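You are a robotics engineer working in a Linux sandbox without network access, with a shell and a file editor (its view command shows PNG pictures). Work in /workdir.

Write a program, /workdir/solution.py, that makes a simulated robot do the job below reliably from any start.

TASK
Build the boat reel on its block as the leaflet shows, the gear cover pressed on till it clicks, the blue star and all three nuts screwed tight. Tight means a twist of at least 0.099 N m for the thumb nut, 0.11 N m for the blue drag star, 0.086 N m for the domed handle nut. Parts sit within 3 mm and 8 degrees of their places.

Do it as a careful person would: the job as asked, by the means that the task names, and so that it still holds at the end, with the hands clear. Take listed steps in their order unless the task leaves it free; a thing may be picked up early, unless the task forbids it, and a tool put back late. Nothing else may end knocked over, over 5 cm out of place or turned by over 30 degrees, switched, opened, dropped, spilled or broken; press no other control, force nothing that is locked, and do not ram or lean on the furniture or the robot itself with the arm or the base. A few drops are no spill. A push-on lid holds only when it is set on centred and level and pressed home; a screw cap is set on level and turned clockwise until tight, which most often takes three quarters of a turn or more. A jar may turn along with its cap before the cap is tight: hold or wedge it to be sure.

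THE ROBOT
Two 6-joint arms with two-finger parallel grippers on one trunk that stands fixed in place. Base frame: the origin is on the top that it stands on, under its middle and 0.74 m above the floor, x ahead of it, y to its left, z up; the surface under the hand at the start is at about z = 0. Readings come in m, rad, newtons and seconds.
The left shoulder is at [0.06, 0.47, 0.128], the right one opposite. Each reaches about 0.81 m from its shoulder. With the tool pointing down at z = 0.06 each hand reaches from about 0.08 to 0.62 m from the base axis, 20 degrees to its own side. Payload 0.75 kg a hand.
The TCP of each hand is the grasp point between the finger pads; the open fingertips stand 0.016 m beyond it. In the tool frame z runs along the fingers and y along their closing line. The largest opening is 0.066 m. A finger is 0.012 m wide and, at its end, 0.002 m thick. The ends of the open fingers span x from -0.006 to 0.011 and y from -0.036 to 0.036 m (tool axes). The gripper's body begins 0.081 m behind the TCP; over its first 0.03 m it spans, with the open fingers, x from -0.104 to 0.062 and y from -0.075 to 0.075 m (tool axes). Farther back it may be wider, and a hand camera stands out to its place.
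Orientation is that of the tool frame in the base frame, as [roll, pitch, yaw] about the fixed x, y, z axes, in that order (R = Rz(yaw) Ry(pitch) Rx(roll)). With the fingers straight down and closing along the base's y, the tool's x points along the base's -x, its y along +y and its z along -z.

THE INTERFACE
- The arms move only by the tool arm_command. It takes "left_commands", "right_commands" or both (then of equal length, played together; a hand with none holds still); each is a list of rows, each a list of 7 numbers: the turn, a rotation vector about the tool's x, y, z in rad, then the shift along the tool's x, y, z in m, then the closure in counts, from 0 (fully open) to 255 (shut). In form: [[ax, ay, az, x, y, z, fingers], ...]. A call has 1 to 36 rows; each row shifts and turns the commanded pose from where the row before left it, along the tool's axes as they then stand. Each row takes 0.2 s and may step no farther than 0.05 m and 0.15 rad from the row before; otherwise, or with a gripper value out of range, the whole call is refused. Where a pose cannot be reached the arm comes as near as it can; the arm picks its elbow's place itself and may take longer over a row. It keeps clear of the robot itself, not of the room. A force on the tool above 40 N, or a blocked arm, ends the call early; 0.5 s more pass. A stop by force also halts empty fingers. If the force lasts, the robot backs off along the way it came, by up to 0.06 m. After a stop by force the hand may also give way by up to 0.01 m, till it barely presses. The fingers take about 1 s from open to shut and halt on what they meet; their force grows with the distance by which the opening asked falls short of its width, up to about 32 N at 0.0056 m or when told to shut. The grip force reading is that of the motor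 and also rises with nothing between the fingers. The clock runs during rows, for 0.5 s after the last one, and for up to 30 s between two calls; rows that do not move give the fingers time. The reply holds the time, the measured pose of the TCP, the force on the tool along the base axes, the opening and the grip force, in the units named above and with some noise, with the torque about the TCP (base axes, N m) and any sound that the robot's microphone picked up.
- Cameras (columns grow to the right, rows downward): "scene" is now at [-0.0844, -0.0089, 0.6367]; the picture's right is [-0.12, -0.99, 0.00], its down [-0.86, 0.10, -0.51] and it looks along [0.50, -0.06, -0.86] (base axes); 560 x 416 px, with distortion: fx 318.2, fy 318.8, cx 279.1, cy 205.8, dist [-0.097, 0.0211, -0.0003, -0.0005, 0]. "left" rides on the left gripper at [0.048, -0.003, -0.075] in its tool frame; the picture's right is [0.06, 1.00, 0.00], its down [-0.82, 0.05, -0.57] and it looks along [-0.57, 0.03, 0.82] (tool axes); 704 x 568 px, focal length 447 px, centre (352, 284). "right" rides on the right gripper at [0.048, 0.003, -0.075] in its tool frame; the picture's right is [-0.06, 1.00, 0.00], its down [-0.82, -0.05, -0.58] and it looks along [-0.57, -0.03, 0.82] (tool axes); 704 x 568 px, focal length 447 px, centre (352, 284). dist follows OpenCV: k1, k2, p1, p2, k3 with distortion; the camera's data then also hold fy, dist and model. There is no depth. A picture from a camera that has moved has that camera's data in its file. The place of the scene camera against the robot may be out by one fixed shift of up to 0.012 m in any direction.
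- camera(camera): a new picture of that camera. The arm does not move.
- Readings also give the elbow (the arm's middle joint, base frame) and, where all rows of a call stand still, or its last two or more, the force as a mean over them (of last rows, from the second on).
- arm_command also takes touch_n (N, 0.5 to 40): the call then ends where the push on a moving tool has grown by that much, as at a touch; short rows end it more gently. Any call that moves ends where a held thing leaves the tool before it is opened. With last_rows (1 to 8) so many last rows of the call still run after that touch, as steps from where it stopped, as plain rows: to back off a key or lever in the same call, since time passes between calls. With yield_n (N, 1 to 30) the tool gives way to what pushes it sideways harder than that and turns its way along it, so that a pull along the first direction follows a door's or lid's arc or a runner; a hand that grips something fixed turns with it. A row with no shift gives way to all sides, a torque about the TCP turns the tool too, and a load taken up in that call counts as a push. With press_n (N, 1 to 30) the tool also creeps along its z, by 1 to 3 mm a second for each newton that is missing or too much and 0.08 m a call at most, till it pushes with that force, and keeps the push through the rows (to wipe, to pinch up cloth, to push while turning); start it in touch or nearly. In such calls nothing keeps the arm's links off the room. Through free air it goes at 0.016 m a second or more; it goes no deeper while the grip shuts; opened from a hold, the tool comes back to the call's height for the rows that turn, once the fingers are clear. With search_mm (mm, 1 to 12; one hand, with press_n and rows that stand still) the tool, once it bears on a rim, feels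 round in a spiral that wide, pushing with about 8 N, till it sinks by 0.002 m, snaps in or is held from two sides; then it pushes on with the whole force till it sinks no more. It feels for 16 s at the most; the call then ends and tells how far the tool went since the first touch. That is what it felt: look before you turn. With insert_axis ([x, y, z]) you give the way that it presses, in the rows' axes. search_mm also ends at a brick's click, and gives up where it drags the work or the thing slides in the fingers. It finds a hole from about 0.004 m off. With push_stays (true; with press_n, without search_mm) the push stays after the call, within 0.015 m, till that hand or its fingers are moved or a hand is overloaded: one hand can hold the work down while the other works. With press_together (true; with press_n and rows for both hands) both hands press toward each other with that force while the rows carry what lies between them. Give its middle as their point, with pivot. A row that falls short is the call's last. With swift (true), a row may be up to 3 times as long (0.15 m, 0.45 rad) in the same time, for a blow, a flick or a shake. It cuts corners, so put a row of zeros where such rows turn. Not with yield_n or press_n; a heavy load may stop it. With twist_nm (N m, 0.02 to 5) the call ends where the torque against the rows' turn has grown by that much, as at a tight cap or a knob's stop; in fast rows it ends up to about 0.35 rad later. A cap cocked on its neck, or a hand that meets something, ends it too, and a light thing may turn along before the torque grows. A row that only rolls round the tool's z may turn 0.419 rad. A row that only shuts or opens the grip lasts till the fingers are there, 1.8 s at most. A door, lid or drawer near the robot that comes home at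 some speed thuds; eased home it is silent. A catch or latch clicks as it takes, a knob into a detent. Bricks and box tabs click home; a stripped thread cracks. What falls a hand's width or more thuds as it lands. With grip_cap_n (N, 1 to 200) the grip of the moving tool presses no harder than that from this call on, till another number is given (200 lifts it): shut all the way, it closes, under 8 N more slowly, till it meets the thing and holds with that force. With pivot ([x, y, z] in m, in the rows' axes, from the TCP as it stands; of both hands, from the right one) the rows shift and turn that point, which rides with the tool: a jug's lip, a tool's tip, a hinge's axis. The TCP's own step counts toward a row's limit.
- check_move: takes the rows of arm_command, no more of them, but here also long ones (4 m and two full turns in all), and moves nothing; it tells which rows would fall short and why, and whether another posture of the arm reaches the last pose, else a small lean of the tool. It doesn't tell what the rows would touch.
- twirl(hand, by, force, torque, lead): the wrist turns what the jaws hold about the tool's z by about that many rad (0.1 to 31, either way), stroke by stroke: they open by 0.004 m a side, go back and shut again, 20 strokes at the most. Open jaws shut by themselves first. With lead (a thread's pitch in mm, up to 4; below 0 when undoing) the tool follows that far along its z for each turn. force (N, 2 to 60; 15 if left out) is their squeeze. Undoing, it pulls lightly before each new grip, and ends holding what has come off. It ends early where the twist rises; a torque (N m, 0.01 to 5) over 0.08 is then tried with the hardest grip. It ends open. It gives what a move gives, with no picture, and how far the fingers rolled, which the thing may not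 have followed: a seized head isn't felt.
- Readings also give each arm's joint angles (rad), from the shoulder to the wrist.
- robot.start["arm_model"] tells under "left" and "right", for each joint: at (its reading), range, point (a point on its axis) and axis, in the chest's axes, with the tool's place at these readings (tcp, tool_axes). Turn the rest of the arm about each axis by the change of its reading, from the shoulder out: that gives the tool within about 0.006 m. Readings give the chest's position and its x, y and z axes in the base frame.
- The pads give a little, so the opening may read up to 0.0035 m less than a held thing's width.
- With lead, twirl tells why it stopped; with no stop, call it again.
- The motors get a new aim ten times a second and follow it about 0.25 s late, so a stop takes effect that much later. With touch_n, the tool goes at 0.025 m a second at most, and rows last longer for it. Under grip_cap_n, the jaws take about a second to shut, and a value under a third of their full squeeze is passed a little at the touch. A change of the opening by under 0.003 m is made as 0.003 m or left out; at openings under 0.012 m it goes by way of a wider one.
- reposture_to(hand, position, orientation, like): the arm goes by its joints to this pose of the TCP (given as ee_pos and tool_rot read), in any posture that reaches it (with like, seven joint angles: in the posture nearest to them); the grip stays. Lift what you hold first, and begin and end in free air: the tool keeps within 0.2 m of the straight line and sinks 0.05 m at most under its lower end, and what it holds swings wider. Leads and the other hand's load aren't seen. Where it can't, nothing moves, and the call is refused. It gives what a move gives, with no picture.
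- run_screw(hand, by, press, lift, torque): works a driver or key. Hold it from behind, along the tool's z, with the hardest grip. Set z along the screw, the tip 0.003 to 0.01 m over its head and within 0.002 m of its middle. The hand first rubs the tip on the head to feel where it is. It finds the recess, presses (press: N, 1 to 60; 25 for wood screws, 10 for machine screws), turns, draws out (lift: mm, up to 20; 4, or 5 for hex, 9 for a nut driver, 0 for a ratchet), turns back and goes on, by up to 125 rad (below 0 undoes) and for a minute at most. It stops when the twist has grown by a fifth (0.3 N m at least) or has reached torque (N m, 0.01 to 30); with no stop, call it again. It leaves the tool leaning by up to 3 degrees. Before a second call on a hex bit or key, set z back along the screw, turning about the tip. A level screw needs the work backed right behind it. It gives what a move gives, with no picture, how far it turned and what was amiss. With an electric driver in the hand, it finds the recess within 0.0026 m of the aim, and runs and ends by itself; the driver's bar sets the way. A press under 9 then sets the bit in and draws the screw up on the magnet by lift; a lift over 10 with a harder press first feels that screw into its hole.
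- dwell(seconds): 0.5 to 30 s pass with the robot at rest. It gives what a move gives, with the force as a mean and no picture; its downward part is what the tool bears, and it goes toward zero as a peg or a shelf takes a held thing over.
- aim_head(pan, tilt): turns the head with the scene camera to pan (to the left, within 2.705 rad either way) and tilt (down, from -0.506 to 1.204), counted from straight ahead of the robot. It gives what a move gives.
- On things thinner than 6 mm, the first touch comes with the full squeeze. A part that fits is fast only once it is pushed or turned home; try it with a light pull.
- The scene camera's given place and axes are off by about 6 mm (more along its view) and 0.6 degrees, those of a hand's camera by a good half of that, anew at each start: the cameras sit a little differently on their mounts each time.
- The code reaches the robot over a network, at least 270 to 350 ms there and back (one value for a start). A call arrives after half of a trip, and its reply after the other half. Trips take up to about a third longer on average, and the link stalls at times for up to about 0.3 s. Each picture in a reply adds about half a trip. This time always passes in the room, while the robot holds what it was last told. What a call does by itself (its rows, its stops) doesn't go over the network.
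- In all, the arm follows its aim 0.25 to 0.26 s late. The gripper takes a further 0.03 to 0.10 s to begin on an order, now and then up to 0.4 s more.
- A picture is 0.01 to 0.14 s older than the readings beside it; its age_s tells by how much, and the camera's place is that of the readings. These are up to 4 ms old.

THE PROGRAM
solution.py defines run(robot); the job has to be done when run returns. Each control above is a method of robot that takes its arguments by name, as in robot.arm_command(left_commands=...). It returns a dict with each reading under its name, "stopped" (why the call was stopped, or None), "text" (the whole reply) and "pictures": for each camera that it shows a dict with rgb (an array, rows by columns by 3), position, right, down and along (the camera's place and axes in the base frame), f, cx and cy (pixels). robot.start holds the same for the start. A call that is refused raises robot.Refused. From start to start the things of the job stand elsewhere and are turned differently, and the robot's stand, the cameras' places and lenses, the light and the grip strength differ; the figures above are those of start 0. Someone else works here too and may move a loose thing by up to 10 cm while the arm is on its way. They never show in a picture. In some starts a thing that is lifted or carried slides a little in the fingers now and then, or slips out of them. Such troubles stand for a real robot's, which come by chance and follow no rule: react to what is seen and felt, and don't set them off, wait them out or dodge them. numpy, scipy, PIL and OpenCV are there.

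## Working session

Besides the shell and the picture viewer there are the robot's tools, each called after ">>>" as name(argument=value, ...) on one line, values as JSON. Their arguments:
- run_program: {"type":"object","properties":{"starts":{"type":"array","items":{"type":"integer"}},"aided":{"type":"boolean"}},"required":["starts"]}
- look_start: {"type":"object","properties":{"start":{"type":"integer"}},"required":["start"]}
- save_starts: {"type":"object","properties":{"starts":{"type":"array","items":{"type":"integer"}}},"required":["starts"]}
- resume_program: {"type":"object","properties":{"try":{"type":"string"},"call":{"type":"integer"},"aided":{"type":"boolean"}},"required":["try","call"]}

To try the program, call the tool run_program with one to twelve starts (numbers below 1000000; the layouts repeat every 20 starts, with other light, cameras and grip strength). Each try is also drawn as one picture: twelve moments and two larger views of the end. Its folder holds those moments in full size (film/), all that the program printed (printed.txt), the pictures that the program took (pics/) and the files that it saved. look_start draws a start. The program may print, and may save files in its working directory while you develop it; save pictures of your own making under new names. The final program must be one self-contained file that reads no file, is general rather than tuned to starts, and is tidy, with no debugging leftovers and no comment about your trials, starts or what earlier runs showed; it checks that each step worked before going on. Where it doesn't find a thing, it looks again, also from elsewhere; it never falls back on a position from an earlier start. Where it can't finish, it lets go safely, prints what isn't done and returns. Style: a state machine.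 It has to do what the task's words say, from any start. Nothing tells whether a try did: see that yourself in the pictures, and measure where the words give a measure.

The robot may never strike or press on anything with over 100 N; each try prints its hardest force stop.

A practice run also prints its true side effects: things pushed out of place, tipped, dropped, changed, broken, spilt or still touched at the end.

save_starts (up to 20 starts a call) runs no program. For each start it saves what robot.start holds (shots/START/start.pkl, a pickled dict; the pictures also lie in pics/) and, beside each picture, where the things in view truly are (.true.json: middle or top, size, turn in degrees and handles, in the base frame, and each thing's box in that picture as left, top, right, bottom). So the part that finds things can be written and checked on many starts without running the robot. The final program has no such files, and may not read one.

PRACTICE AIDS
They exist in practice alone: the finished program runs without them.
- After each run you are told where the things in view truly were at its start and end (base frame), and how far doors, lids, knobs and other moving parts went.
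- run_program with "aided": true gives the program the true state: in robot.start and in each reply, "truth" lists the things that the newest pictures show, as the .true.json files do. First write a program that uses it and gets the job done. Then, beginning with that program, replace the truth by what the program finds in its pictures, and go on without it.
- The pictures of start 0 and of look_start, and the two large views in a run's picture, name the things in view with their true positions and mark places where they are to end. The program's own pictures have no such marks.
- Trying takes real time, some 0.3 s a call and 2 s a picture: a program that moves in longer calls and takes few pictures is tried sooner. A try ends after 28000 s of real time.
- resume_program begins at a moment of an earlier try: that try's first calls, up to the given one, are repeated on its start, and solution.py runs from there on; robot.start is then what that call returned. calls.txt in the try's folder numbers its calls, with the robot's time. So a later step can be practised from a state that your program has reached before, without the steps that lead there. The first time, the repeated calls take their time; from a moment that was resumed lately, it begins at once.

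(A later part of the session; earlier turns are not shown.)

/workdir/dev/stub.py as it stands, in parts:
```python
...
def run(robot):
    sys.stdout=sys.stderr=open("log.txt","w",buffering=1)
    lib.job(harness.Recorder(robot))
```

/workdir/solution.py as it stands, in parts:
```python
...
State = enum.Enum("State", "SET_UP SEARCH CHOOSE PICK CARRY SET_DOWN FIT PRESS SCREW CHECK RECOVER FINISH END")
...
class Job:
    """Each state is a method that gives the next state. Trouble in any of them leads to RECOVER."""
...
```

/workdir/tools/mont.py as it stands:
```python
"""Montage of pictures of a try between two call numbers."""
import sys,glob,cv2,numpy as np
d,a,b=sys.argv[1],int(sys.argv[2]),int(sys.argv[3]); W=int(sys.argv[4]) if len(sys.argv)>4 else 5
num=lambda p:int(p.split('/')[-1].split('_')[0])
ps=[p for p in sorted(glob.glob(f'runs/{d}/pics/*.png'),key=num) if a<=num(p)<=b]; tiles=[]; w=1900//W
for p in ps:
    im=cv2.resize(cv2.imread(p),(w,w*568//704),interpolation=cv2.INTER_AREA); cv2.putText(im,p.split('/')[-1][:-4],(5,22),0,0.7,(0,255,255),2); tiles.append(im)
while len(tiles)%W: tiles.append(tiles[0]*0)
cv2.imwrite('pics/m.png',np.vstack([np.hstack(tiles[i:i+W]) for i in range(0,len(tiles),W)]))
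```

View /workdir/pics/m1.png

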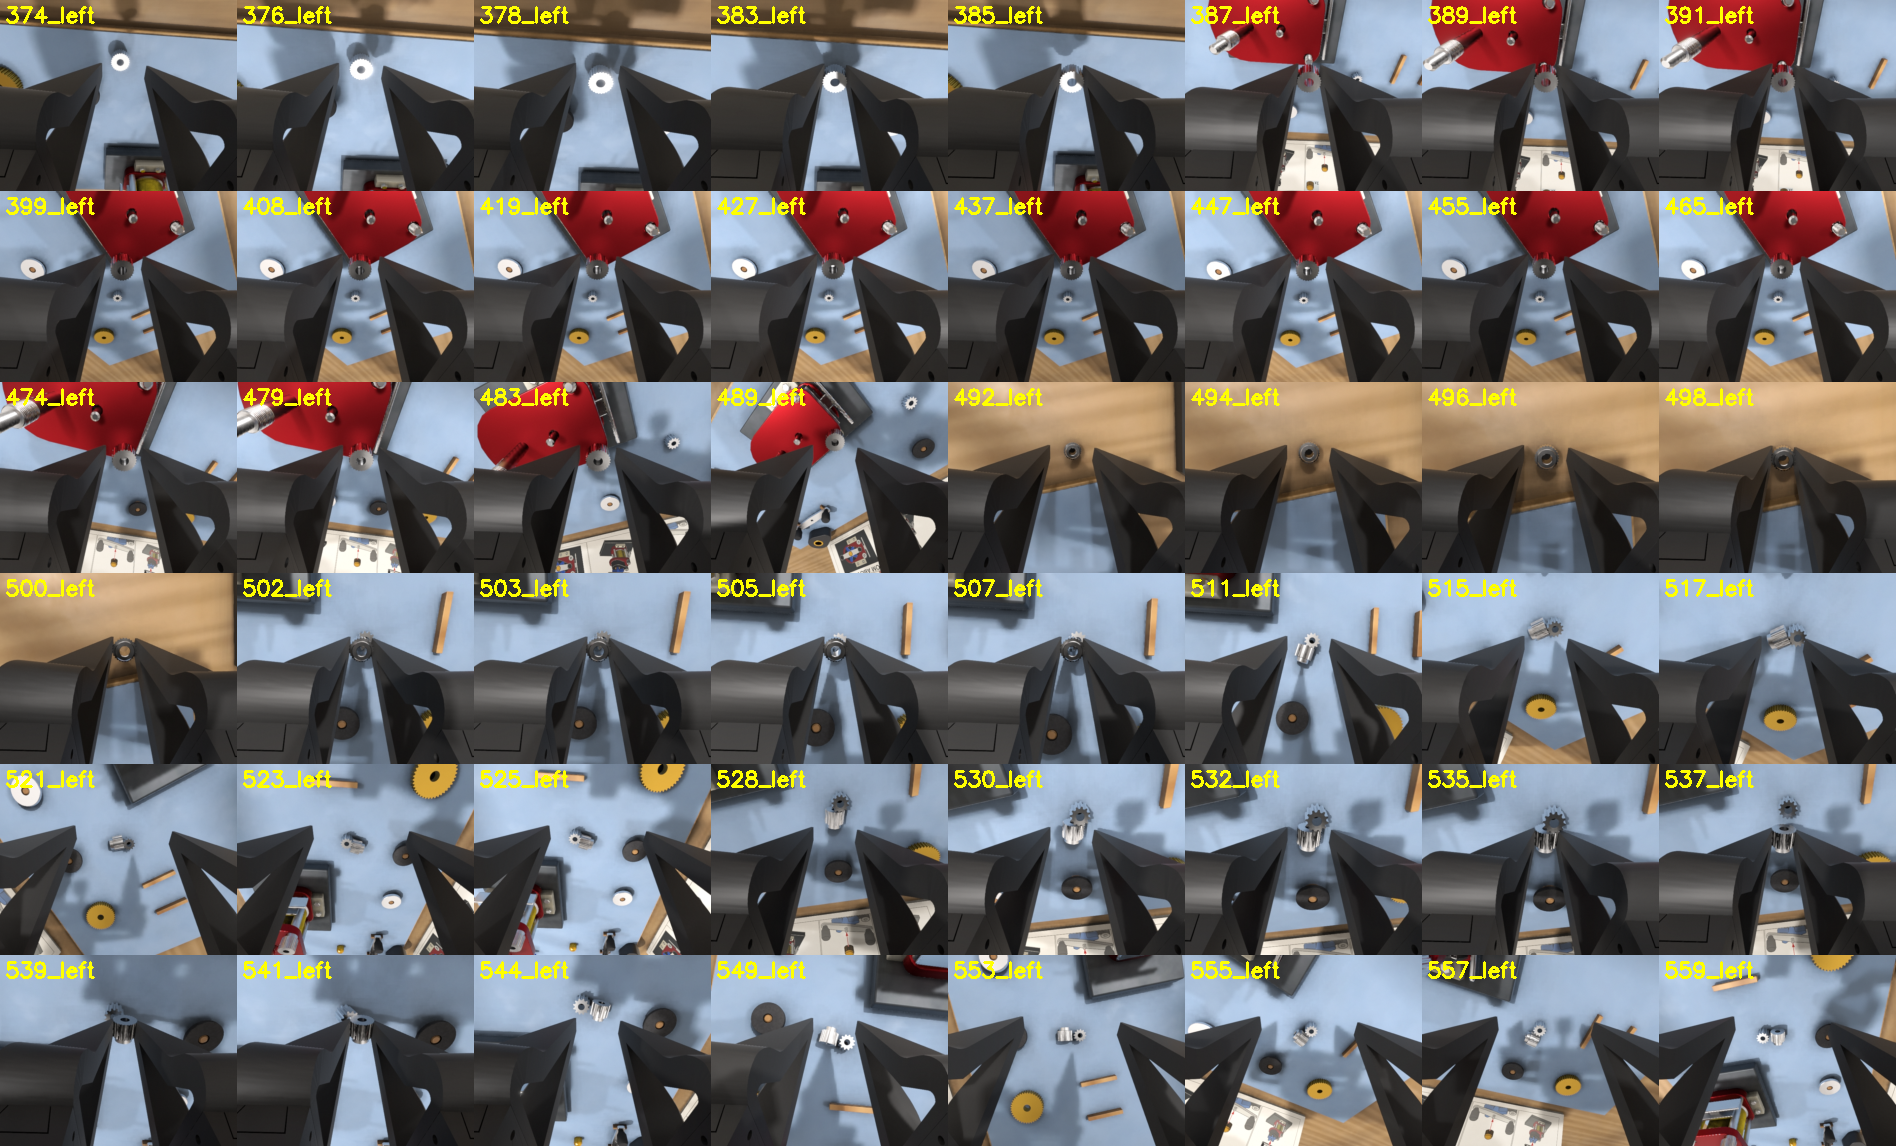

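View /workdir/pics/m2.png

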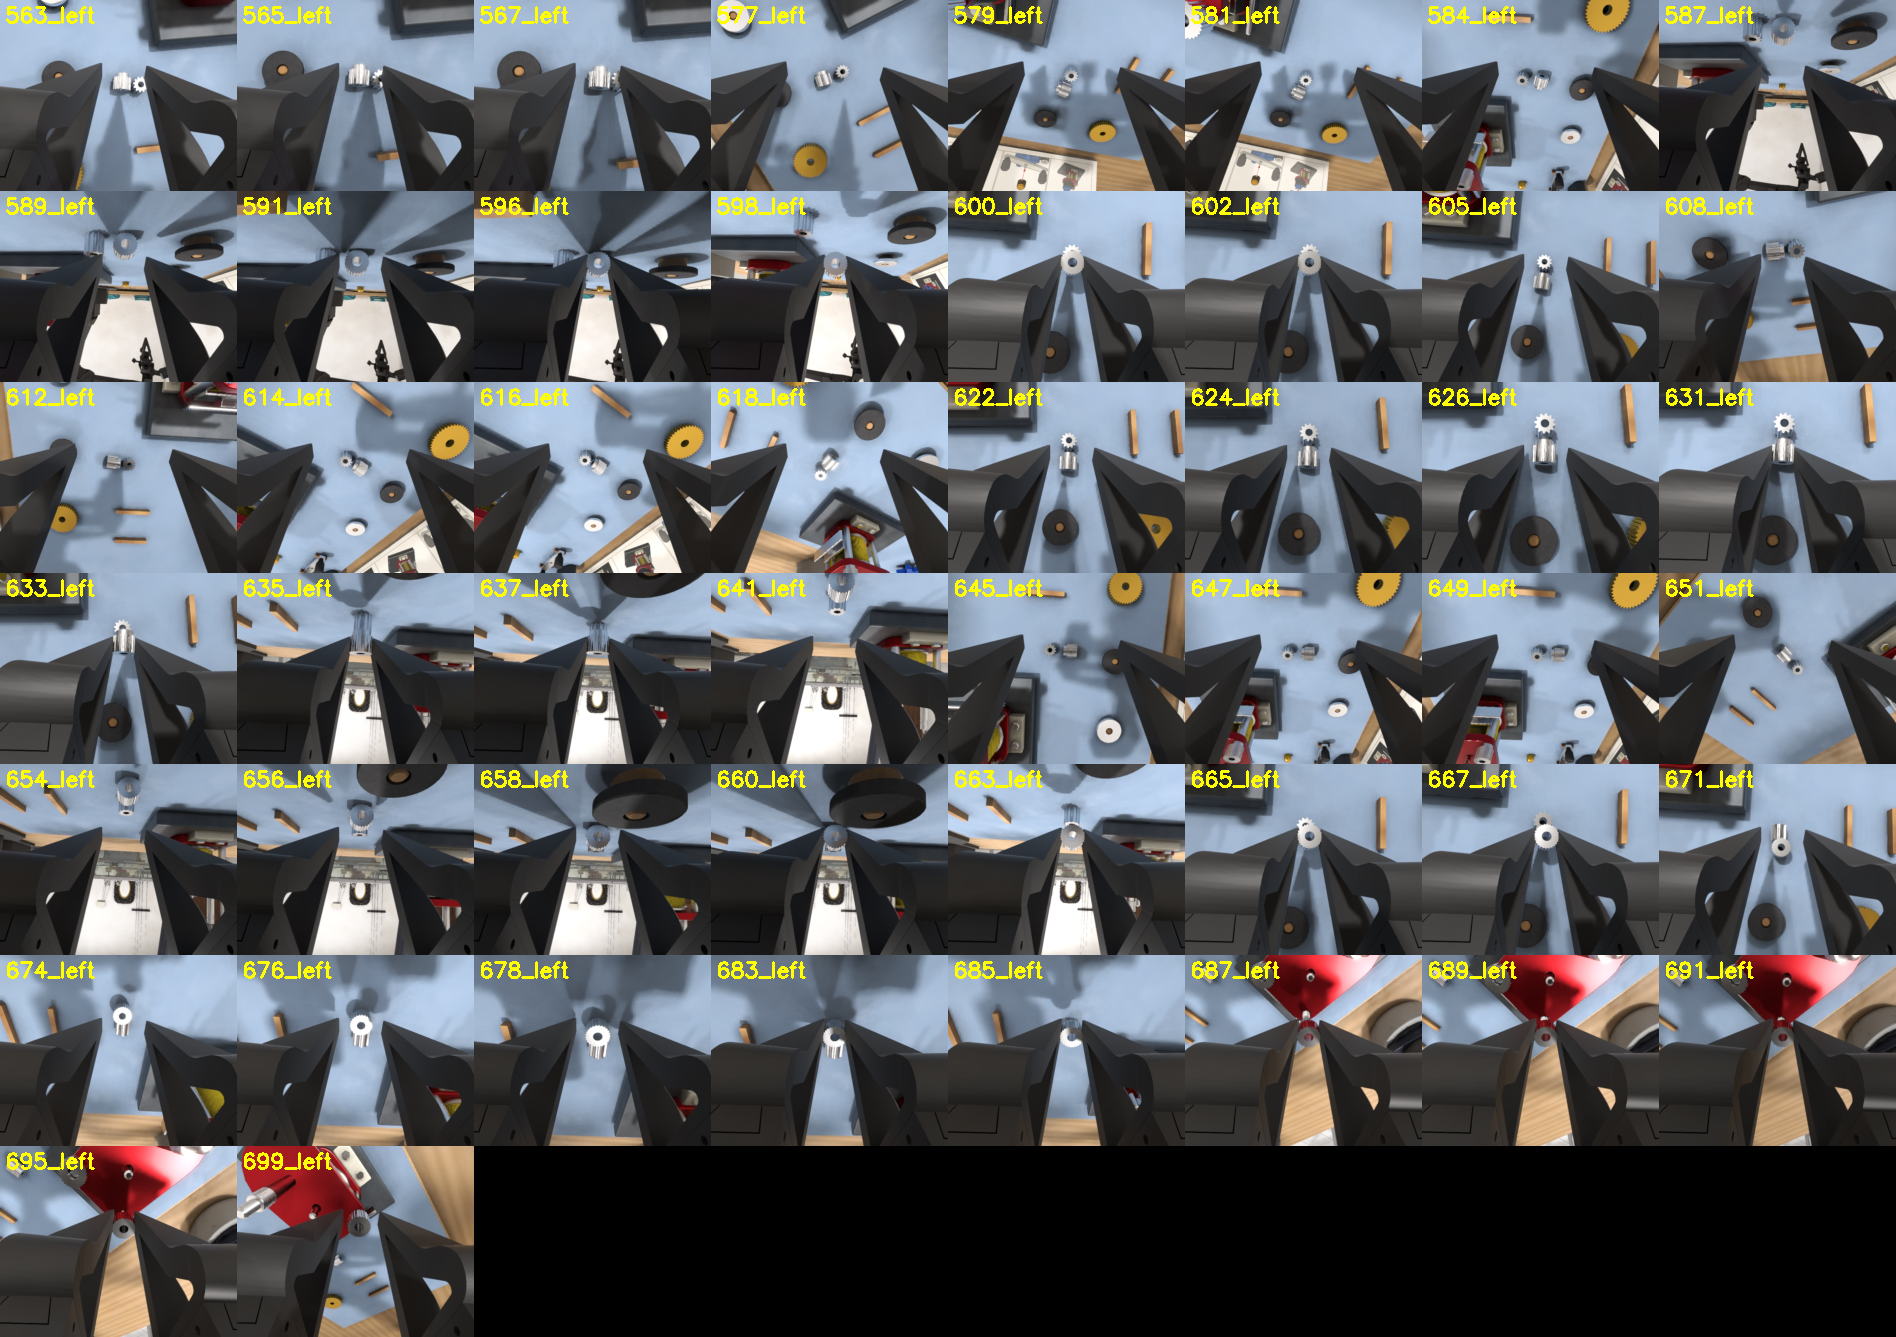

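```bash
cd /workdir; python tools/mont.py 041_start128 830 900 4; cat dev/stub.py dev/harness.py dev/job_full.py dev/x3.py dev/lib.py; cat src/60_cell.py
```

```text
import sys; sys.path.insert(0,'/workdir/dev')
import os; os.environ["OMP_NUM_THREADS"]=os.environ["OPENBLAS_NUM_THREADS"]="1"
import lib, harness
exec(open('/workdir/dev/x3.py').read(),lib.__dict__)
exec(open('/workdir/dev/job.py').read(),lib.__dict__)
def run(robot):
    sys.stdout=sys.stderr=open("log.txt","w",buffering=1)
    lib.job(harness.Recorder(robot))
"""Development only: records all calls, replays them offline."""
import pickle, copy, numpy as np, cv2, os
def pack(r):
    r=dict(r)
    if r.get('pictures'): r['pictures']={k:dict(v,rgb=cv2.imencode('.png',np.ascontiguousarray(v['rgb']),[cv2.IMWRITE_PNG_COMPRESSION,1])[1]) for k,v in r['pictures'].items()}
    return r
def unpack(r):
    r=dict(r)
    if r.get('pictures'): r['pictures']={k:dict(v,rgb=cv2.imdecode(v['rgb'],1)) for k,v in r['pictures'].items()}
    return r
class Recorder:
    def __init__(s,robot,name='rec.pkl'):
        s._r=robot; s.start=robot.start; s.Refused=robot.Refused; s._f=open(name,'wb'); s.n=0; s.note('start',{},pack(robot.start))
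    def note(s,name,kw,r): pickle.dump((name,kw,r),s._f); s._f.flush()
    def __getattr__(s,name):
        if name.startswith('_'): raise AttributeError(name)
        def f(**kw):
            r=getattr(s._r,name)(**kw); s.n+=1; s.note(name,kw,pack(r)); return r
        return f
    def __reduce__(s): return (str,('robot',))
def records(path):
    f=open(path,'rb')
    while True:
        try: yield pickle.load(f)
        except EOFError: return
class End(Exception): pass
class Replay:
    """Gives back the recorded replies; calls are matched by name in order."""
    class Refused(Exception): pass
        s.L=[l for l in records(path) if l[0]!='note']; s.start=unpack(s.L[0][2]); s.n=0
    def note(s,*a): pass
    def __getattr__(s,name):
        if name.startswith('_'): raise AttributeError(name)
        def f(**kw):
            if s.n+1>=len(s.L): raise End()
            if name=='camera':
                while s.L[s.n+1][0]!='camera':
                    s.n+=1
                    if s.n+1>=len(s.L): raise End()
            elif s.L[s.n+1][0]=='camera':
                return next(l[2] for l in s.L[s.n::-1] if l[0]!='camera')
            s.n+=1; return unpack(s.L[s.n][2])
        return f
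    def __reduce__(s): return (str,('robot',))
def job(robot):
    try: run(robot)
    except Exception:
        import traceback; traceback.print_exc()
exec(open('/workdir/dev/truthpose.py').read())
import time
def true_things(cell):
    T=cell.robot.camera(camera='scene').get('truth')
    if T is None: return []
    T=T['things'] if isinstance(T,dict) else T
    if not hasattr(cell,'B'):
        D=[t for t in T if t['name']=='steel drag disc']
        if not D: return []
        cell.B=np.array(D[0]['centre'])*[1,1,0]-[.085,0,0]
    return [dict(t,centre=np.array(t['centre'])-cell.B) for t in T]
NSHOT=[0]; JOB=[None]
def now(cell): return max(a.reply['t'] for a in cell.arms)
def kn(p): return p.kind.name if hasattr(p,'kind') else 'leaflet'
_look=Cell.look
def look(cell,arm):
    h=JOB[0].hand if JOB[0] else None; focus=h.part if h and h.part in cell.parts else None; before=arm.pose; pb=focus.place.value if focus else None
    v=_look(cell,arm); bs=cell.bodies(); NSHOT[0]+=1; v.n=NSHOT[0]; tag=sys._getframe(2 if sys._getframe(1).f_code.co_name=='look' else 1).f_code.co_name
    im=draw(v,[Edges(v,b,bs,3) for b in ([cell.frame,focus] if focus else bs)],scale=1); label(im,f'{NSHOT[0]} {tag}'); Image.fromarray(im).save(f'L{NSHOT[0]:03d}.jpg',quality=85)
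    print(f'    look {NSHOT[0]} {tag} {arm.side[0]}: arm',(arm.pose.minus(before)[:3]*1e3).round(1),('%s %s %s sup %.2f/%d'%('held' if focus.carrier is arm else 'free',kn(focus).replace(' ','_'),(focus.place.value.minus(pb)*([1e3]*3+[1/DEG]*3)).round(1),*v.support[focus]) if focus in v.support else ''),'frame %.2f/%d'%v.support[cell.frame],'ABSENT '+str(['%s %.2f/%d'%(kn(p),*v.support[p]) for p in v.absent]) if v.absent else '')
    return v
Cell.look=look
def show(s): return '%s@%s t%.0f w%.2f e%.1f'%(s.kind.name,(s.middle*1e3).round(),s.pose.tilt/DEG,s.worth,s.evidence)
_note=Search.note
def snote(self,found,views):
    top=sorted(found,key=lambda s:-s.evidence); top=top[:1]+[s for s in top if s.differs(top[0])][:1]
    print('  note t=%.0f look %d:'%(now(self.cell),NSHOT[0]),sys._getframe(1).f_code.co_name,*[show(s)+' |' for s in top],(self.examined[-1][0]*1e3).round() if not top and self.examined else ''); _note(self,found,views)
Search.note=snote
def compare(cell):
    for t in true_things(cell):
        if t['name'] in NAMES:
            P=[p for p in cell.parts if p.kind.name==NAMES[t['name']]]
            if not P: print('  CMP MISSING',t['name'],t['centre']*1e3,t['tilt']); continue
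            p=min(P,key=lambda p:np.linalg.norm(p.pose(p.kind.middle)-t['centre'])); d=(p.pose(p.kind.middle)-t['centre'])*1e3
            if np.linalg.norm(d)>3.5 or (abs(p.pose.tilt-t['tilt'])>.1 and not p.kind.two_ended): print('  CMP OFF',t['name'],t['centre']*1e3,d.round(1),round(p.pose.tilt/DEG),round(t['tilt']/DEG))
_ti=Arm.take_in
def take_in(a,reply,*v):
    if v: a.last={k:x for k,x in reply.items() if k!='pictures'}
    _ti(a,reply,*v)
Arm.take_in=take_in
_ff=Cell.find_frame
def find_frame(c,view,arm):
    b=c.frame.pose; _ff(c,view,arm); print('    FIND_FRAME %.2f/%d'%view.support[c.frame],(c.frame.pose.minus(b)*([1e3]*3+[1/DEG]*3)).round(1))
Cell.find_frame=find_frame
def hnote(h,tag):
    arm=h.arm; r=getattr(arm,'last',arm.reply); s=arm.side; rel=h.offset
    print(f'  {tag}: t={r["t"]:.0f} gap %.1f'%(arm.gap*1e3),'Mz %.2f'%r[s+'_moment'][2],'Fz %.0f'%r[s+'_ft_force'][2],'part %s tilt %.1f yaw %.1f'%((rel.p*1e3).round(1),rel.tilt/DEG,rel.yaw/DEG),'tip',(h.place.inv()(arm.pose(TIP*UP))*1e3).round(1),'lean %.0f roll %.2f'%(math.acos(-arm.pose.R[2,2])/DEG,arm.roll),(arm.stopped or '')[:70],*[l for l in r['text'].split('\n') if 'heard' in l or 'out of reach' in l])
def noted(name):
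    f=getattr(Handling,name)
    def g(h,*a,**k):
        try: return f(h,*a,**k)
        finally: hnote(h,name+' '+' '.join('%.1f'%(x*1e3 if abs(x)<1 else x) for x in a if isinstance(x,(int,float))))
    setattr(Handling,name,g)
for _n in ('close','pick','carry','centre','lower','ease_down','press','_stroke','refind','leave_seated','set_down','put_back'): noted(_n)
def stated(name):
    f=getattr(Job,name)
    def g(j):
        JOB[0]=j; h=j.hand
        if name in('search','choose') and j.cell and getattr(j.robot,'n',0):
            j.saved_n=j.robot.n+getattr(j,'n0',0); j.saved_state=name; j.saved_shot=NSHOT[0]; j.plan=None; g0=j.cell.ground; j.cell.ground=None; vs=j.views
            pickle.dump(j,open(f'ck{j.saved_n}.pkl','wb')); j.cell.ground=g0
        print(f'{name.upper()} {h.kind.name+" "+h.arm.side if h and name!="choose" else j.todo[0].kind if j.todo else ""} t={now(j.cell) if j.cell else 0:.0f} call {getattr(j.robot,"n",0)+getattr(j,"n0",0)} cpu {time.process_time():.0f} real {time.time()-T0:.0f}'+(f' cost {j.plan.cost:.1f} from {(h.part.pose.p*1e3).round()} tilt {h.part.pose.tilt/DEG:.0f}' if name=='pick' else '')+(' | '+str(h.arm.stopped) if name=='recover' and h else ''))
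        r=f(j)
        if name=='search': print('  missing',[k.name for k in j.cell.missing]); compare(j.cell)
        return r
    setattr(Job,name,g)
for _n in State:
    if _n is not State.END: stated(_n.name.lower())
T0=time.time()
def resume(robot,path,fix=None):
    j=pickle.load(open(glob.glob('/workdir/runs/'+path+'.pkl')[0],'rb')); j.robot=j.cell.robot=robot; j.n0=j.saved_n; NSHOT[0]=j.saved_shot; j.cell.map_ground()
    for a in j.cell.arms: a.robot=robot; a.stopped=None
    j.hints=[h if len(h)==3 else (h[0],j.cell.board,h[1]) for h in j.hints]
    K=make_kinds()
    for k in j.cell.kinds.values(): k.__dict__.update({a:b for a,b in K[k.name].__dict__.items()})
    for p in j.cell.parts: p.shape=p.kind.shape
    j.todo=list(SEATS[len(SEATS)-len(j.todo):]); j.set_up=lambda:State[j.saved_state.upper()]
    Job.__getstate__=lambda s:{k:v for k,v in s.__dict__.items() if k!='set_up'}
    if fix: fix(j)
    j.run()
"""Loads the parts of the program into one namespace for offline work."""
import glob,os,json,pickle,sys
for _f in sorted(glob.glob('/workdir/src/*.py')): exec(compile(open(_f).read(),_f,'exec'))
from PIL import Image
np.set_printoptions(precision=2,suppress=True,linewidth=220,legacy="1.25")
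def loadpic(png):
    d=json.load(open(png[:-4]+'.json')); d['rgb']=np.array(Image.open(png).convert('RGB')); return d
def draw(view,edges,scale=2,crop=None,spread=1.0):
    im=np.clip(view.rgb,0,255).astype(np.uint8).copy(); im[~view.free]//=2
    x0,y0,x1,y1=crop or (0,0,view.width,view.height)
    im=cv2.resize(im[y0:y1,x0:x1],None,fx=scale,fy=scale,interpolation=cv2.INTER_CUBIC)
    for e in edges:
        if not len(e.points): continue
        m,w,world,_=e.match(view.pose,e.body.pose,spread)
        px=view.project(world)[0]
        for p,ww in zip(px,w/np.maximum(e.weights,1e-6)):
            c=((p-[x0,y0]+0.5)*scale-0.5)*16
            cv2.circle(im,(int(c[0]),int(c[1])),16,(0,255,0) if ww>0.5 else (255,0,255),-1,cv2.LINE_AA,4)
    return im
def tile(ims,cols,out='/workdir/pics/m.png'):
    h=max(i.shape[0] for i in ims);w=max(i.shape[1] for i in ims)
    W=np.zeros((h*((len(ims)+cols-1)//cols),w*cols,3),np.uint8)
    for k,i in enumerate(ims): W[k//cols*h:k//cols*h+i.shape[0],k%cols*w:k%cols*w+i.shape[1]]=i
    Image.fromarray(W).save(out)
def label(im,t): cv2.putText(im,str(t),(3,14),cv2.FONT_HERSHEY_SIMPLEX,0.5,(255,255,0),1,cv2.LINE_AA); return im
def ortho(view,pose,x0,x1,y0,y1,z,s=6,grid=10,gamma=0.7):
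    """Top view in a part's axes (mm): picture right = -y, up = +x."""
    Y,X=np.meshgrid(np.arange(y1,y0,-1/s),np.arange(x1,x0,-1/s))
    P=pose(np.stack([X,Y,np.full_like(X,z)],-1)*MM)
    im=view.sample(view.project(P)[0]); im=(255*(np.clip(im,0,255)/255)**gamma).astype(np.uint8).copy()
    for x in range(int(np.ceil(x0/grid))*grid,int(x1)+1,grid):
        cv2.putText(im,str(x),(0,int((x1-x)*s)+3),0,0.35,(255,255,0))
        for y in range(int(np.ceil(y0/grid))*grid,int(y1)+1,grid): cv2.circle(im,(int(round((y1-y)*s)),int(round((x1-x)*s))),1,(0,255,0),-1)
    for y in range(int(np.ceil(y0/grid))*grid,int(y1)+1,grid): cv2.putText(im,str(y),(int((y1-y)*s)-8,im.shape[0]-3),0,0.35,(255,255,0))
    return im
def plot(series,title='',w=560,h=260,lines=False):
    """series: list of (x,y[,colour])"""
    im=np.full((h,w,3),255,np.uint8); X=np.concatenate([s[0] for s in series]);Y=np.concatenate([s[1] for s in series])
    x0,x1,y0,y1=X.min(),X.max()+1e-9,Y.min(),Y.max()+1e-9
    fx=lambda x:int(40+(x-x0)/(x1-x0)*(w-50)); fy=lambda y:int(h-18-(y-y0)/(y1-y0)*(h-30))
    def ticks(a,b):
        s=10**np.floor(np.log10((b-a)/3)); s*=[1,2,5,10][np.searchsorted([1.5,3,7],(b-a)/5/s)]; return np.arange(np.ceil(a/s)*s,b,s)
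    for t in ticks(x0,x1): cv2.line(im,(fx(t),0),(fx(t),h-16),(220,)*3); cv2.putText(im,'%g'%round(t,6),(fx(t)-8,h-4),0,.35,(0,0,0))
    for t in ticks(y0,y1): cv2.line(im,(36,fy(t)),(w,fy(t)),(220,)*3); cv2.putText(im,'%g'%round(t,6),(2,fy(t)+3),0,.35,(0,0,0))
    for k,s in enumerate(series):
        c=[(200,0,0),(0,0,220),(0,150,0),(200,120,0),(150,0,150),(0,150,150)][k%6]; P=[(fx(a),fy(b)) for a,b in zip(s[0],s[1])]
        for p in P: cv2.circle(im,p,2,c,-1)
        if lines: cv2.polylines(im,[np.array(P)],False,c,1,cv2.LINE_AA)
    cv2.putText(im,title,(44,12),0,.45,(0,0,0)); return im
# ---------------------------------------------------------------- the work place

FAR, NEAR = 0.27, 0.175


class Trouble(Exception):
    """A step did not work."""


class Part(Placed):
    """One of the reel's parts. It has a seat once it is mounted."""

    def __init__(self, belief, kind, pose, sigma):
        super().__init__(belief, kind.shape, pose, sigma)
        self.kind, self.seat, self.doubts = kind, None, 0

    def loosen(self, *sigmas, **more):
        self.belief.loosen(self.place, spread(*sigmas, **more))


class Cell:
    """The robot and what it knows of its surroundings, in the board's axes."""

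    def __init__(self, robot):
        self.robot, self.belief, self.kinds = robot, Belief(), make_kinds()
        self.arms = [Arm(robot, side, self.belief) for side in ("left", "right")]
        self.parts, self.missing, self.working = [], [self.kinds[seat.kind] for seat in SEATS], None
        self.board = Placed(self.belief, board_shape(), Pose(), np.zeros(6))
        self.frame = Placed(self.belief, frame_shape(), Pose(SPINDLE), spread(0.3, 0, 0, 0.2))
        self.leaflet = Placed(self.belief, leaflet_shape(), Pose([0.183, 0, 0]), np.array([10 * MM, 45 * MM, 0, 0, 0, 3 * DEG]))
        self.base, self.ground = Pose(), None

    def find_board(self):
        """Spread the arms, look down with the head and set up the board's axes."""
        for arm in self.arms:
            arm.renew_aim()
            arm.go(self.parking(arm), pace=0.04)
        for pan, tilt, ahead in ((0, 1.1, 0.28), (0.15, 1.0, 0.36), (-0.15, 1.2, 0.22)):
            self.robot.aim_head(pan=pan, tilt=tilt)
            view, belief = View(self.robot.camera(camera="scene")["pictures"]["scene"]), Belief()
            board = Placed(belief, self.board.shape, Pose([ahead, 0, 0]), spread(60, 0, 0, 6))
            head = Placed(belief, None, view.pose, spread(7, 0.5))
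            if belief.lock_on(view, head, [board])[0][0] > 0.7:
                break
        else:
            raise Trouble("the board is not to be seen")
        self.base = board.pose.inv()
        for arm in self.arms:
            arm.base.value = self.base
        head = Placed(self.belief, None, self.base * head.pose, spread(3, 0.5))
        self.belief.absorb(view, head, [self.board, self.frame])
        self.belief.lock_on(view, head, [self.leaflet])
        self.belief.loosen(self.leaflet.place, spread(1.5, 0, 0, 0.4))
        self.map_ground()

    def map_ground(self):
        self.ground = Terrain.bare([arm.base.value * Pose(SHOULDER * [1, arm.mirror, 0]) for arm in self.arms], self.leaflet.pose)

    def calibrate(self, arm):
        """Learn where the camera sits on the hand and what the joints' readings are off by. Gives the views."""
        out, backdrop = -arm.mirror, View(self.robot.start["pictures"][arm.side])
        backdrop.rgb = np.maximum(backdrop.rgb, arm.picture().rgb)
        for x, y, yaw in ((0.0, 0.12, 1.2), (0.02, 0.1, 1.8), (-0.04, 0.16, 0.8)):
            self.travel(arm, Pose([x, out * y, 0.24], level(arm.mirror * yaw)))
            view, before = arm.picture(), self.belief.snapshot()
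            backdrop.rgb = np.maximum(backdrop.rgb, view.rgb)
            if self.belief.lock_on(backdrop, arm.camera, [arm.fingers])[0][0] > 0.88:
                arm.mask_fingers(view)
                if self.belief.lock_on(view, arm.camera, [self.board, self.frame])[1][0] > 0.65:
                    break
            self.belief.restore(before)
        else:
            raise Trouble(f"the {arm.side} hand's camera does not show what it should")
        views = []
        for x, y, z, yaw in ((-0.03, 0.07, 0.19, 1.2), (-0.04, 0.04, 0.17, 2.4), (-0.04, 0.03, 0.16, 0.0),
                             (0.04, 0.12, 0.12, 2.0), (-0.05, 0.15, 0.11, 1.4)):
            arm.go(Pose([x, out * y, z], level(arm.mirror * yaw)))
            views.append(self.look(arm))
            if len(views) == 1:
                arm.learn_friction()
        self.map_ground()
        return views

    @staticmethod
    def parking(arm):
        return arm.base.value * Pose([0.32, -0.47 * arm.mirror, 0.24], DOWN)

    @property
    def clicked(self):
        return any(arm.clicked for arm in self.arms)

    def bodies(self):
        return [self.board, self.frame, self.leaflet, *self.parts]

    def terrain(self, without=None, more=()):
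        standing = [part for part in self.parts if part is not without and part.carrier not in self.arms]
        return Terrain(self.ground, [self.frame, *standing, *more])

    def place_of(self, seat):
        """The pose of a part that sits on this seat."""
        host = next((part for part in self.parts if part.kind.name == seat.host and part.seat), None)
        if seat.host != "frame" and not host:
            return self.place_of(next(other for other in SEATS if other.kind == seat.host)) * Pose(seat.point)
        return (host or self.frame).pose * Pose(seat.point)

    def seat_for(self, part):
        return [seat for seat in SEATS if seat.kind == part.kind.name][-1]

    def sits_on(self, part, seat, height):
        """Whether the part is on the seat's pin, turned the right way and no farther up than height."""
        offsets = [self.place_of(seat).inv() * pose for pose in part.kind.likenesses(part.pose)]
        return any(np.linalg.norm(offset.p[:2]) < SEATED and -SEATED < offset.p[2] < height and offset.tilt < 7 * DEG
                   and (part.kind.torque or part.kind.twins == ROUND or abs(offset.yaw) < 5 * DEG) for offset in offsets)

    def mount(self, part, seat):
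        """Count the part as seated: level, and fast on the frame. What lies under it may have been drawn along."""
        for other in self.parts:
            if other.seat and seat.host == "frame":
                other.loosen(0.2, 0, 0, 0.4)
        place = self.place_of(seat)
        offset = place.inv() * part.pose
        part.place.value = self.frame.pose.inv() * place * Pose(offset.p * [1, 1, 0], rot_z(offset.yaw))
        part.seat, part.carrier = seat, self.frame
        self.belief.forget(part.place, spread(0.4, 0.15, 0.6, 1))

    def hard_to_get_later(self, part):
        """Whether the growing reel will be in the way of taking the part, so that it is better moved now."""
        if np.linalg.norm((part.pose.p - SPINDLE)[:2]) > 0.15:
            return False
        seat = self.seat_for(part)
        built = [Body(self.kinds[other.kind].shape, self.place_of(other)) for other in SEATS[:SEATS.index(seat)]]
        later = Plan(self.arms, self.terrain(part, built), part.kind, seat, self.place_of(seat))
        later.grasp(part.pose)
        if later.cost < 8:
            return False
        now = Plan(self.arms, self.terrain(part), part.kind, seat, self.place_of(seat), straight=False)
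        now.grasp(part.pose)
        return now.cost < later.cost - 1

    def add(self, sighting):
        tipped = sighting.tipped
        self.parts.append(Part(self.belief, sighting.kind, sighting.pose, spread(1.2, 3 if tipped else 0.5, 1.5 if tipped else 0.4, 2)))
        self.missing.remove(sighting.kind)

    def lose(self, part):
        self.parts.remove(part)
        self.missing.append(part.kind)

    def jolt(self):
        """The frame's block stands loose, and may have shifted under a touch."""
        self.belief.loosen(self.frame.place, spread(0.4, 0, 0, 0.3))

    def find_frame(self, view, arm):
        """See whether the picture shows the frame pushed out of its place."""
        before, reel = self.belief.snapshot(), [self.frame] + [part for part in self.parts if part.seat]
        for shift, turn in ((4, 2.5), (12, 8)):
            self.belief.loosen(self.frame.place, spread(shift, 0, 0, turn))
            shares, lengths = np.transpose(self.belief.lock_on(view, arm.camera, reel, self.parts))
            if shares @ lengths > max(0.66 * lengths.sum() + 5, 60):
                return
            self.belief.restore(before)

    def look(self, arm):
        """Take a picture with the hand's camera and fit what is known to it. Parts that are not there are left out."""
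        view, bodies, before = arm.picture(), self.bodies(), self.belief.snapshot()
        view.support = dict(zip(bodies, self.belief.absorb(view, arm.camera, bodies)))
        if view.support[self.frame][1] > 50 and view.support[self.frame][0] < 0.5:
            self.belief.restore(before)
            self.find_frame(view, arm)
            before = self.belief.snapshot()
            view.support = dict(zip(bodies, self.belief.absorb(view, arm.camera, bodies)))
        view.absent = [body for body in bodies[2:] if view.support[body][1] > 8 and view.support[body][0] < 0.45]
        for part in self.parts:
            if view.support[part][1] > 16 and part.carrier is None and np.linalg.norm(part.pose.p - view.pose.p) < FAR:
                part.doubts = part.doubts + 1 if part in view.absent else 0
        if view.absent:
            self.belief.restore(before)
            self.belief.absorb(view, arm.camera, [body for body in bodies if body not in view.absent], view.absent)
        return view

    def peek(self, point, distance, terrain, shun=()):
        """A view of the point by the arm that gets the better one, from as near as it comes; or None."""
        options = [(*vantage(arm, terrain, point, distance, shun), arm) for arm in self.arms]
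        cost, pose, arm = min(options, key=lambda option: option[0] + 0.7 * (option[2] is not self.working))
        if cost == np.inf:
            return None
        with contextlib.suppress(Trouble):
            self.travel(arm, pose)
        if arm.closure:
            arm.grip(OPEN, 0)
        return self.look(arm)

    def travel(self, arm, goal):
        """Bring the tool to goal over all that stands in the way, with the other arm parked."""
        if self.working not in (arm, None):
            self.travel(self.working, self.parking(self.working))
        self.working = arm
        loads = [part.place.value(part.shape.skin[::23]) for part in self.parts if part.carrier is arm]
        arm.drive(route(arm, self.terrain(), goal, np.vstack([HAND_POINTS, finger_points(arm.gap, arm.gap), *loads])))
        if arm.stopped:
            raise Trouble("the arm was stopped on its way")
```

View /workdir/pics/m.png

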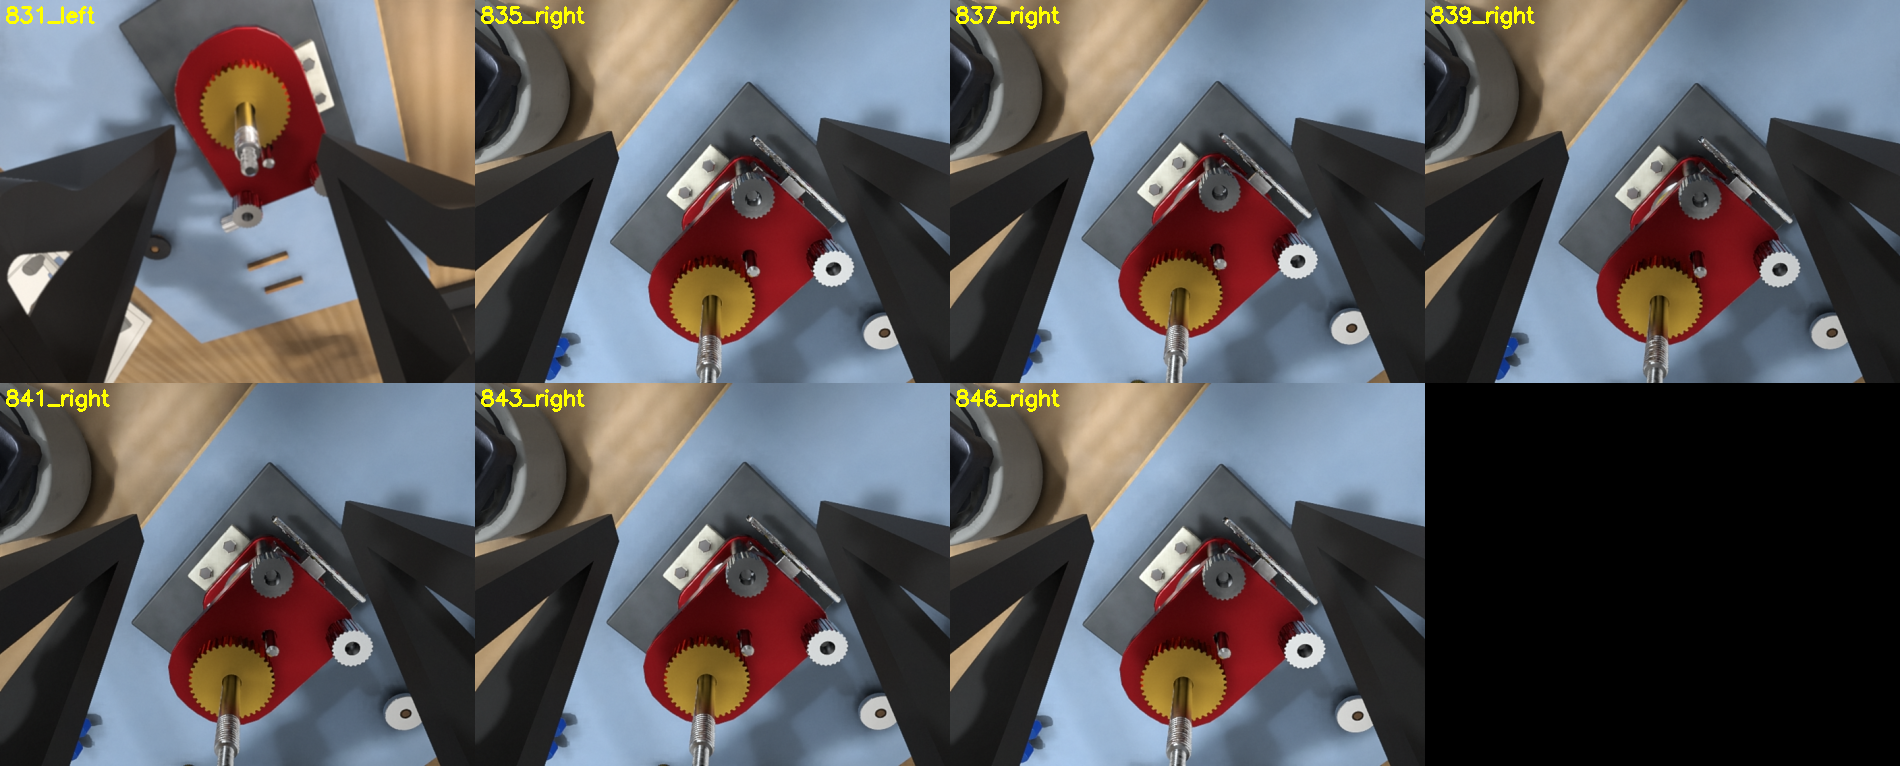

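```bash
cd /workdir; cat > dev/job.py <<'E'
def job(robot):
    def choose(j): return State.END
    Job.choose=choose
    try: run(robot)
    except Exception:
        import traceback; traceback.print_exc()
E
cp dev/job.py dev/job_search.py; cp dev/stub.py solution.py; cat dev/t_find.py; cat src/35_parts.py | head -120
```

```text
import sys,time; sys.path.insert(0,'/workdir/dev')
from t_spots import *
R=[]
for s in eval(sys.argv[1]):
    views,ter,known,truth=world(s); loose=[k for k in K.values() if not k.stand]; t0=time.time()
    for k,v in enumerate(views):
        if v.tag!='survey' and k%2==0: continue
        for n,p in enumerate(spots_in(v,ter,6)):
            ray=unit(v.rays(p)); d=[np.linalg.norm(np.cross(b.centre-v.pose.p,ray))/(b.kind.size+.003) for b in truth]; b=truth[np.argmin(d)] if min(d)<1 else None
            pt=v.on_level(p,.02); oth=sorted([w for w in views[1:] if w is not v and w.shows(*w.project(pt+np.r_[np.eye(3),-np.eye(3)]*.01)).all() and not ter.covers(w.pose.p,pt[None])[0]],key=lambda w:np.linalg.norm(w.pose.p-pt))[:1]
            F=[f for kind in loose for f in sightings(kind,p,[v]+oth,ter,known)]
            def ok(f):
                if b is None or f.kind is not b.kind or np.linalg.norm(f.pose(f.kind.middle)-b.centre)>(.004 if f.kind.size<.015 else .008): return False
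                return abs(f.pose.tilt/DEG-b.tilt)<12
            vis=0 if b is None else len(Edges(v,b,known,0).points)/max(1,(~b.hides(v.pose.p,b.pose(b.shape.edges(b.pose.inv()(v.pose.p))[0]))).sum())
            R.append(dict(nv=1+len(oth),s=s,k=k,n=n,p=p,true=b and b.kind.name,tilt=b and b.tilt,vis=vis,dist=np.linalg.norm(v.on_level(p,.02)-v.pose.p),F=[dict(shown=f.shown,shares=f.shares,name=f.kind.name,tilt=f.pose.tilt/DEG,ok=ok(f),share=f.share,count=f.count,coarse=f.coarse,cues=getattr(f,'cues',np.zeros(6)),p=f.pose.p,R=f.pose.R,tipped=f.tipped) for f in F]))
    print(s,time.time()-t0,flush=True)
pickle.dump(R,open(sys.argv[2],'wb'))
# ---------------------------------------------------------------- the board and the reel's parts

BOARD_TOP, BOARD_HALF = 14 * MM, np.array([150, 275]) * MM
LEAFLET_SLOPE = 1.95
SPINDLE = np.array([-60.0, 0.0, 0.0]) * MM

# The pegs and rails on the board that hold parts ready: middle, half sizes and top, in mm.
STANDS = ((0, 180, 24, 38, 21), (85, 85, 6, 6, 25), (85, 0, 6, 6, 25), (-100, -194, 6, 6, 28),
          (80, -119, 13, 4, 21), (80, -181, 13, 4, 21))


def rounded(x, y0, y1, r0, r1):
    """A box from -x to x and y0 to y1, with corners of radius r0 at y0 and r1 at y1."""
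    return np.vstack([arc(x - r1, y1 - r1, r1, 0, 90, 7), arc(r1 - x, y1 - r1, r1, 90, 180, 7),
                      arc(r0 - x, y0 + r0, r0, 180, 270, 9), arc(x - r0, y0 + r0, r0, 270, 360, 9)])


def board_shape():
    return Shape().screen(box(-150, 150, -275, 275), 0, 13.5).outline(box(-147, 147, -272, 272), 14, BLUE, 200)


def leaflet_shape():
    shape, slope = Shape().segment([0, -210, 1], [0, 210, 1], [-1, 0, 0], LIGHT, 60), np.array([1, 0, LEAFLET_SLOPE])
    for side in (1, -1):
        foot = np.array([0, side * 210, 1])
        shape.segment(foot, foot + 45 * slope, [0, side, 0], LIGHT, 20)
    return shape


def frame_shape():
    shape, block, base = Shape(), box(-51.8, 51.8, -77.1, 62.6), rounded(28.8, -34, 33.4, 16.1, 13.7)
    shape.prism(block, 14, 28.8).outline(block, 28.8, DARK, 120)
    shape.prism(base, 28.8, 41).outline(base, 41, RED, 64)
    shape.prism(box(-22, 22, 28.3, 31.8), 58, 72).prism(box(-31, 31, 37, 39), 56, 70)
    for side in (1, -1):
        clamp = box(*sorted([side * 28, side * 44]), -21, 21)
        shape.prism(clamp, 28.8, 38.7).outline(clamp, 38.7, LIGHT, 40)
        shape.ring(side * 37.2, 11, 3.3, 42.5, count=12).ring(side * 37.2, -11, 3.3, 42.5, count=12)
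        for x, y, radius in ((21.9, 23.7, 4.56), (18.9, -26.2, 3.7)):
            shape.cylinder(side * x, y, radius, 41, 84.5, flank=8).ring(side * x, y, radius, 84.5, count=16)
        shape.cylinder(side * 21.9, 23.7, 2.9, 84.5, 102.3, flank=5).ring(side * 21.9, 23.7, 2.5, 102.3, count=12)
    return shape.cylinder(0, 0, 2, 41, 106.6, flank=10).ring(0, 0, 2, 106.6, count=12).ring(0, 0, 4.56, 43.6, count=16)


def plate_shape():
    edge = rounded(28.7, -53.9, 33.1, 25.8, 13.9)
    shape = Shape().prism(edge, 0, 8).outline(edge, 8, RED, 80).ring(0, 0, 2.9, 8, RED, 12, hole=True)
    for side in (1, -1):
        shape.ring(side * 21.9, 23.7, 3.6, 8, RED, 12, hole=True)
    shape.cylinder(0, -24.5, 3.95, 8, 53.5, flank=10).ring(0, -24.5, 3.95, 53.5, count=12)
    return shape.cylinder(0, -24.5, 2.5, 53.5, 64, flank=3).ring(0, -24.5, 2.5, 63.5, count=12)


def spool_shape():
    shape = Shape().cylinder(0, 0, 24.7, 0, 2.5).cylinder(0, 0, 23.1, 2.5, 37, BRASS, 8).cylinder(0, 0, 24.7, 37, 39.5)
    shape.ring(0, 0, 24.8, 39.4, count=48).ring(0, 0, 2.9, 39.4, count=16, hole=True)
    return shape.ring(0, 0, 23.2, 3.2, BRASS, 40).ring(0, 0, 24.8, 0.8, count=40)


def thumb_nut_shape():
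    shape = Shape().cylinder(0, 0, 7.8, 4, 15, flank=5).cylinder(0, 0, 5.7, 0, 4, flank=2)
    shape.ring(0, 0, 7.8, 15, count=32).ring(0, 0, 3, 15, count=20, hole=True)
    return shape.ring(0, 0, 7.8, 4, count=24).ring(0, 0, 3, 0, count=20, hole=True).ring(0, 0, 5.7, 0, count=20)


def pinion_shape():
    shape = Shape().cylinder(0, 0, 6.3, 0, 13, flank=4).ring(0, 0, 6.2, 13, count=24, weight=0.5)
    return shape.ring(0, 0, 2.8, 13.1, count=20, hole=True).ring(0, 0, 2.8, 0, count=20, hole=True).ring(0, 0, 6.2, 0, weight=0.3)


def gear_shape():
    shape = Shape().cylinder(0, 0, 17.6, 0, 9).ring(0, 0, 17.8, 9, BRASS, 48, weight=0.3).ring(0, 0, 17.8, 0, BRASS, 48, weight=0.3)
    return shape.ring(0, 0, 4.25, 9, count=24, hole=True)


def black_disc_shape():
    shape = Shape().cylinder(0, 0, 15.1, 0.5, 3.5).ring(0, 0, 4.25, 3.5, count=20, hole=True, weight=0.3)
    return shape.ring(0, 0, 15.1, 3.5, DARK, 40).ring(0, 0, 15.1, 0.5, DARK, 40)


def steel_disc_shape():
    return Shape().cylinder(0, 0, 14.8, 0, 4).ring(0, 0, 14.8, 4, count=40).ring(0, 0, 4.25, 4, count=20, hole=True)


def egg(big, small, apart):
    angle = math.degrees(math.asin((big - small) / apart))
    return np.vstack([arc(0, apart, small, angle, 180 - angle, 13), arc(0, 0, big, 180 - angle, 360 + angle, 29)])


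def cover_shape():
    edge = egg(23.5, 12.35, 24.7)
    shape = Shape().prism(edge, 0, 21.6).outline(edge, 21.6, count=64).outline(edge, 0.2, count=48)
    return shape.ring(0, 0, 10.4, 22.3, BRASS, 24).ring(0, 0, 7.76, 22.3, BRASS, 20, hole=True)


def sleeve_shape():
    shape = Shape().cylinder(0, 0, 6.8, 0, 16, BRASS, 5)
    for z in (0.1, 15.9):
        shape.ring(0, 0, 6.8, z, count=28).ring(0, 0, 4.25, z, count=20, hole=True)
    return shape


def star_shape():
    shape = Shape().ring(0, 0, 4.24, 8.9, BLUE, 16, hole=True)
    for k in range(5):
        turn = rot_z((72 * k - 90) * DEG)
        lobe = np.array([[11.1, -5.86, 0], [24.5, -4.5, 0], [26, -2.2, 0], [26, 2.2, 0], [24.5, 4.5, 0], [11.1, 5.86, 0]]) @ turn.T
        shape.prism(np.vstack([[0, 0], lobe[:, :2]]), 0, 8.9)
        for z, cue in ((0.2, BLUE), (8.9, ANY)):
            for first, outward, count in ((0, -turn[:, 1], 5), (2, turn[:, 0], 3), (4, turn[:, 1], 5)):
                shape.segment(lobe[first] + z * UP, lobe[first + 1] + z * UP, outward, cue, count)
    return shape


def crank_shape():
    bar = np.array([[8.86, 0], [6.27, 42], [-6.27, 42], [-8.86, 0], [-6.27, -42], [6.27, -42]])
    shape = Shape().prism(bar, 0, 4).ring(0, 0, 2.75, 4, count=16, hole=True)
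    for end in (1, -1):
        shape.cylinder(0, end * 41, 8.1, 14, 24, DARK, 3).cylinder(0, end * 41, 5, 4, 14).ring(0, end * 41, 7, 26.5, DARK, 16)
        for side in (1, -1):
```

>>> run_program(starts=[128], aided=true)

```text
start 128: the program ran to its end; ended at 915 s after 254 calls; force stops 0; side effects: none; picture: runs/042_start128/film.png
truly, at the start (base frame, m): spool with yellow line middle [0.045, -0.122, 0.02], turned 92.0 degrees; side plate middle [0.24, 0.228, 0.053], turned -90.0 degrees; steel pinion middle [0.255, 0.15, 0.021], turned -90.0 degrees; brass main gear middle [0.33, 0.22, 0.019], turned -90.0 degrees; black drag disc middle [0.325, 0.135, 0.023], turned -90.0 degrees; steel drag disc middle [0.325, 0.05, 0.023], turned -90.0 degrees; brass spacer sleeve middle [0.114, -0.195, 0.022], turned 121.0 degrees; crank handle middle [0.32, -0.1, 0.034], turned -90.0 degrees; thumb nut middle [0.366, 0.102, 0.022], turned -37.0 degrees; thumb nut middle [0.059, 0.273, 0.008], turned 66.0 degrees; black gear cover middle [0.374, -0.131, 0.025], turned -85.0 degrees; blue drag star middle [0.14, -0.146, 0.026], turned -90.0 degrees; domed handle nut middle [0.248, -0.115, 0.021], turned -156.0 degrees; boat reel leaflet middle [0.52, 0.047, 0.133], turned -89.0 degrees; boat reel board middle [0.24, 0.05, 0.013], turned -90.0 degrees; boat reel frame middle [0.18, 0.042, 0.061], turned -90.0 degrees
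truly, at the end (base frame, m): spool with yellow line middle [0.045, -0.122, 0.02], turned 92.0 degrees; side plate middle [0.24, 0.228, 0.053], turned -90.0 degrees; steel pinion middle [0.255, 0.15, 0.021], turned -90.0 degrees; brass main gear middle [0.33, 0.22, 0.019], turned -90.0 degrees; steel drag disc middle [0.325, 0.05, 0.023], turned -90.0 degrees; brass spacer sleeve middle [0.114, -0.195, 0.022], turned 121.0 degrees; crank handle middle [0.32, -0.1, 0.034], turned -90.0 degrees; thumb nut middle [0.059, 0.273, 0.008], turned 66.0 degrees; black gear cover middle [0.374, -0.131, 0.025], turned -85.0 degrees; blue drag star middle [0.14, -0.146, 0.026], turned -90.0 degrees; domed handle nut middle [0.248, -0.115, 0.021], turned -156.0 degrees; boat reel frame middle [0.18, 0.042, 0.061], turned -90.0 degrees; boat reel board middle [0.24, 0.05, 0.013], turned -90.0 degrees; boat reel leaflet middle [0.52, 0.047, 0.133], turned -89.0 degrees
```

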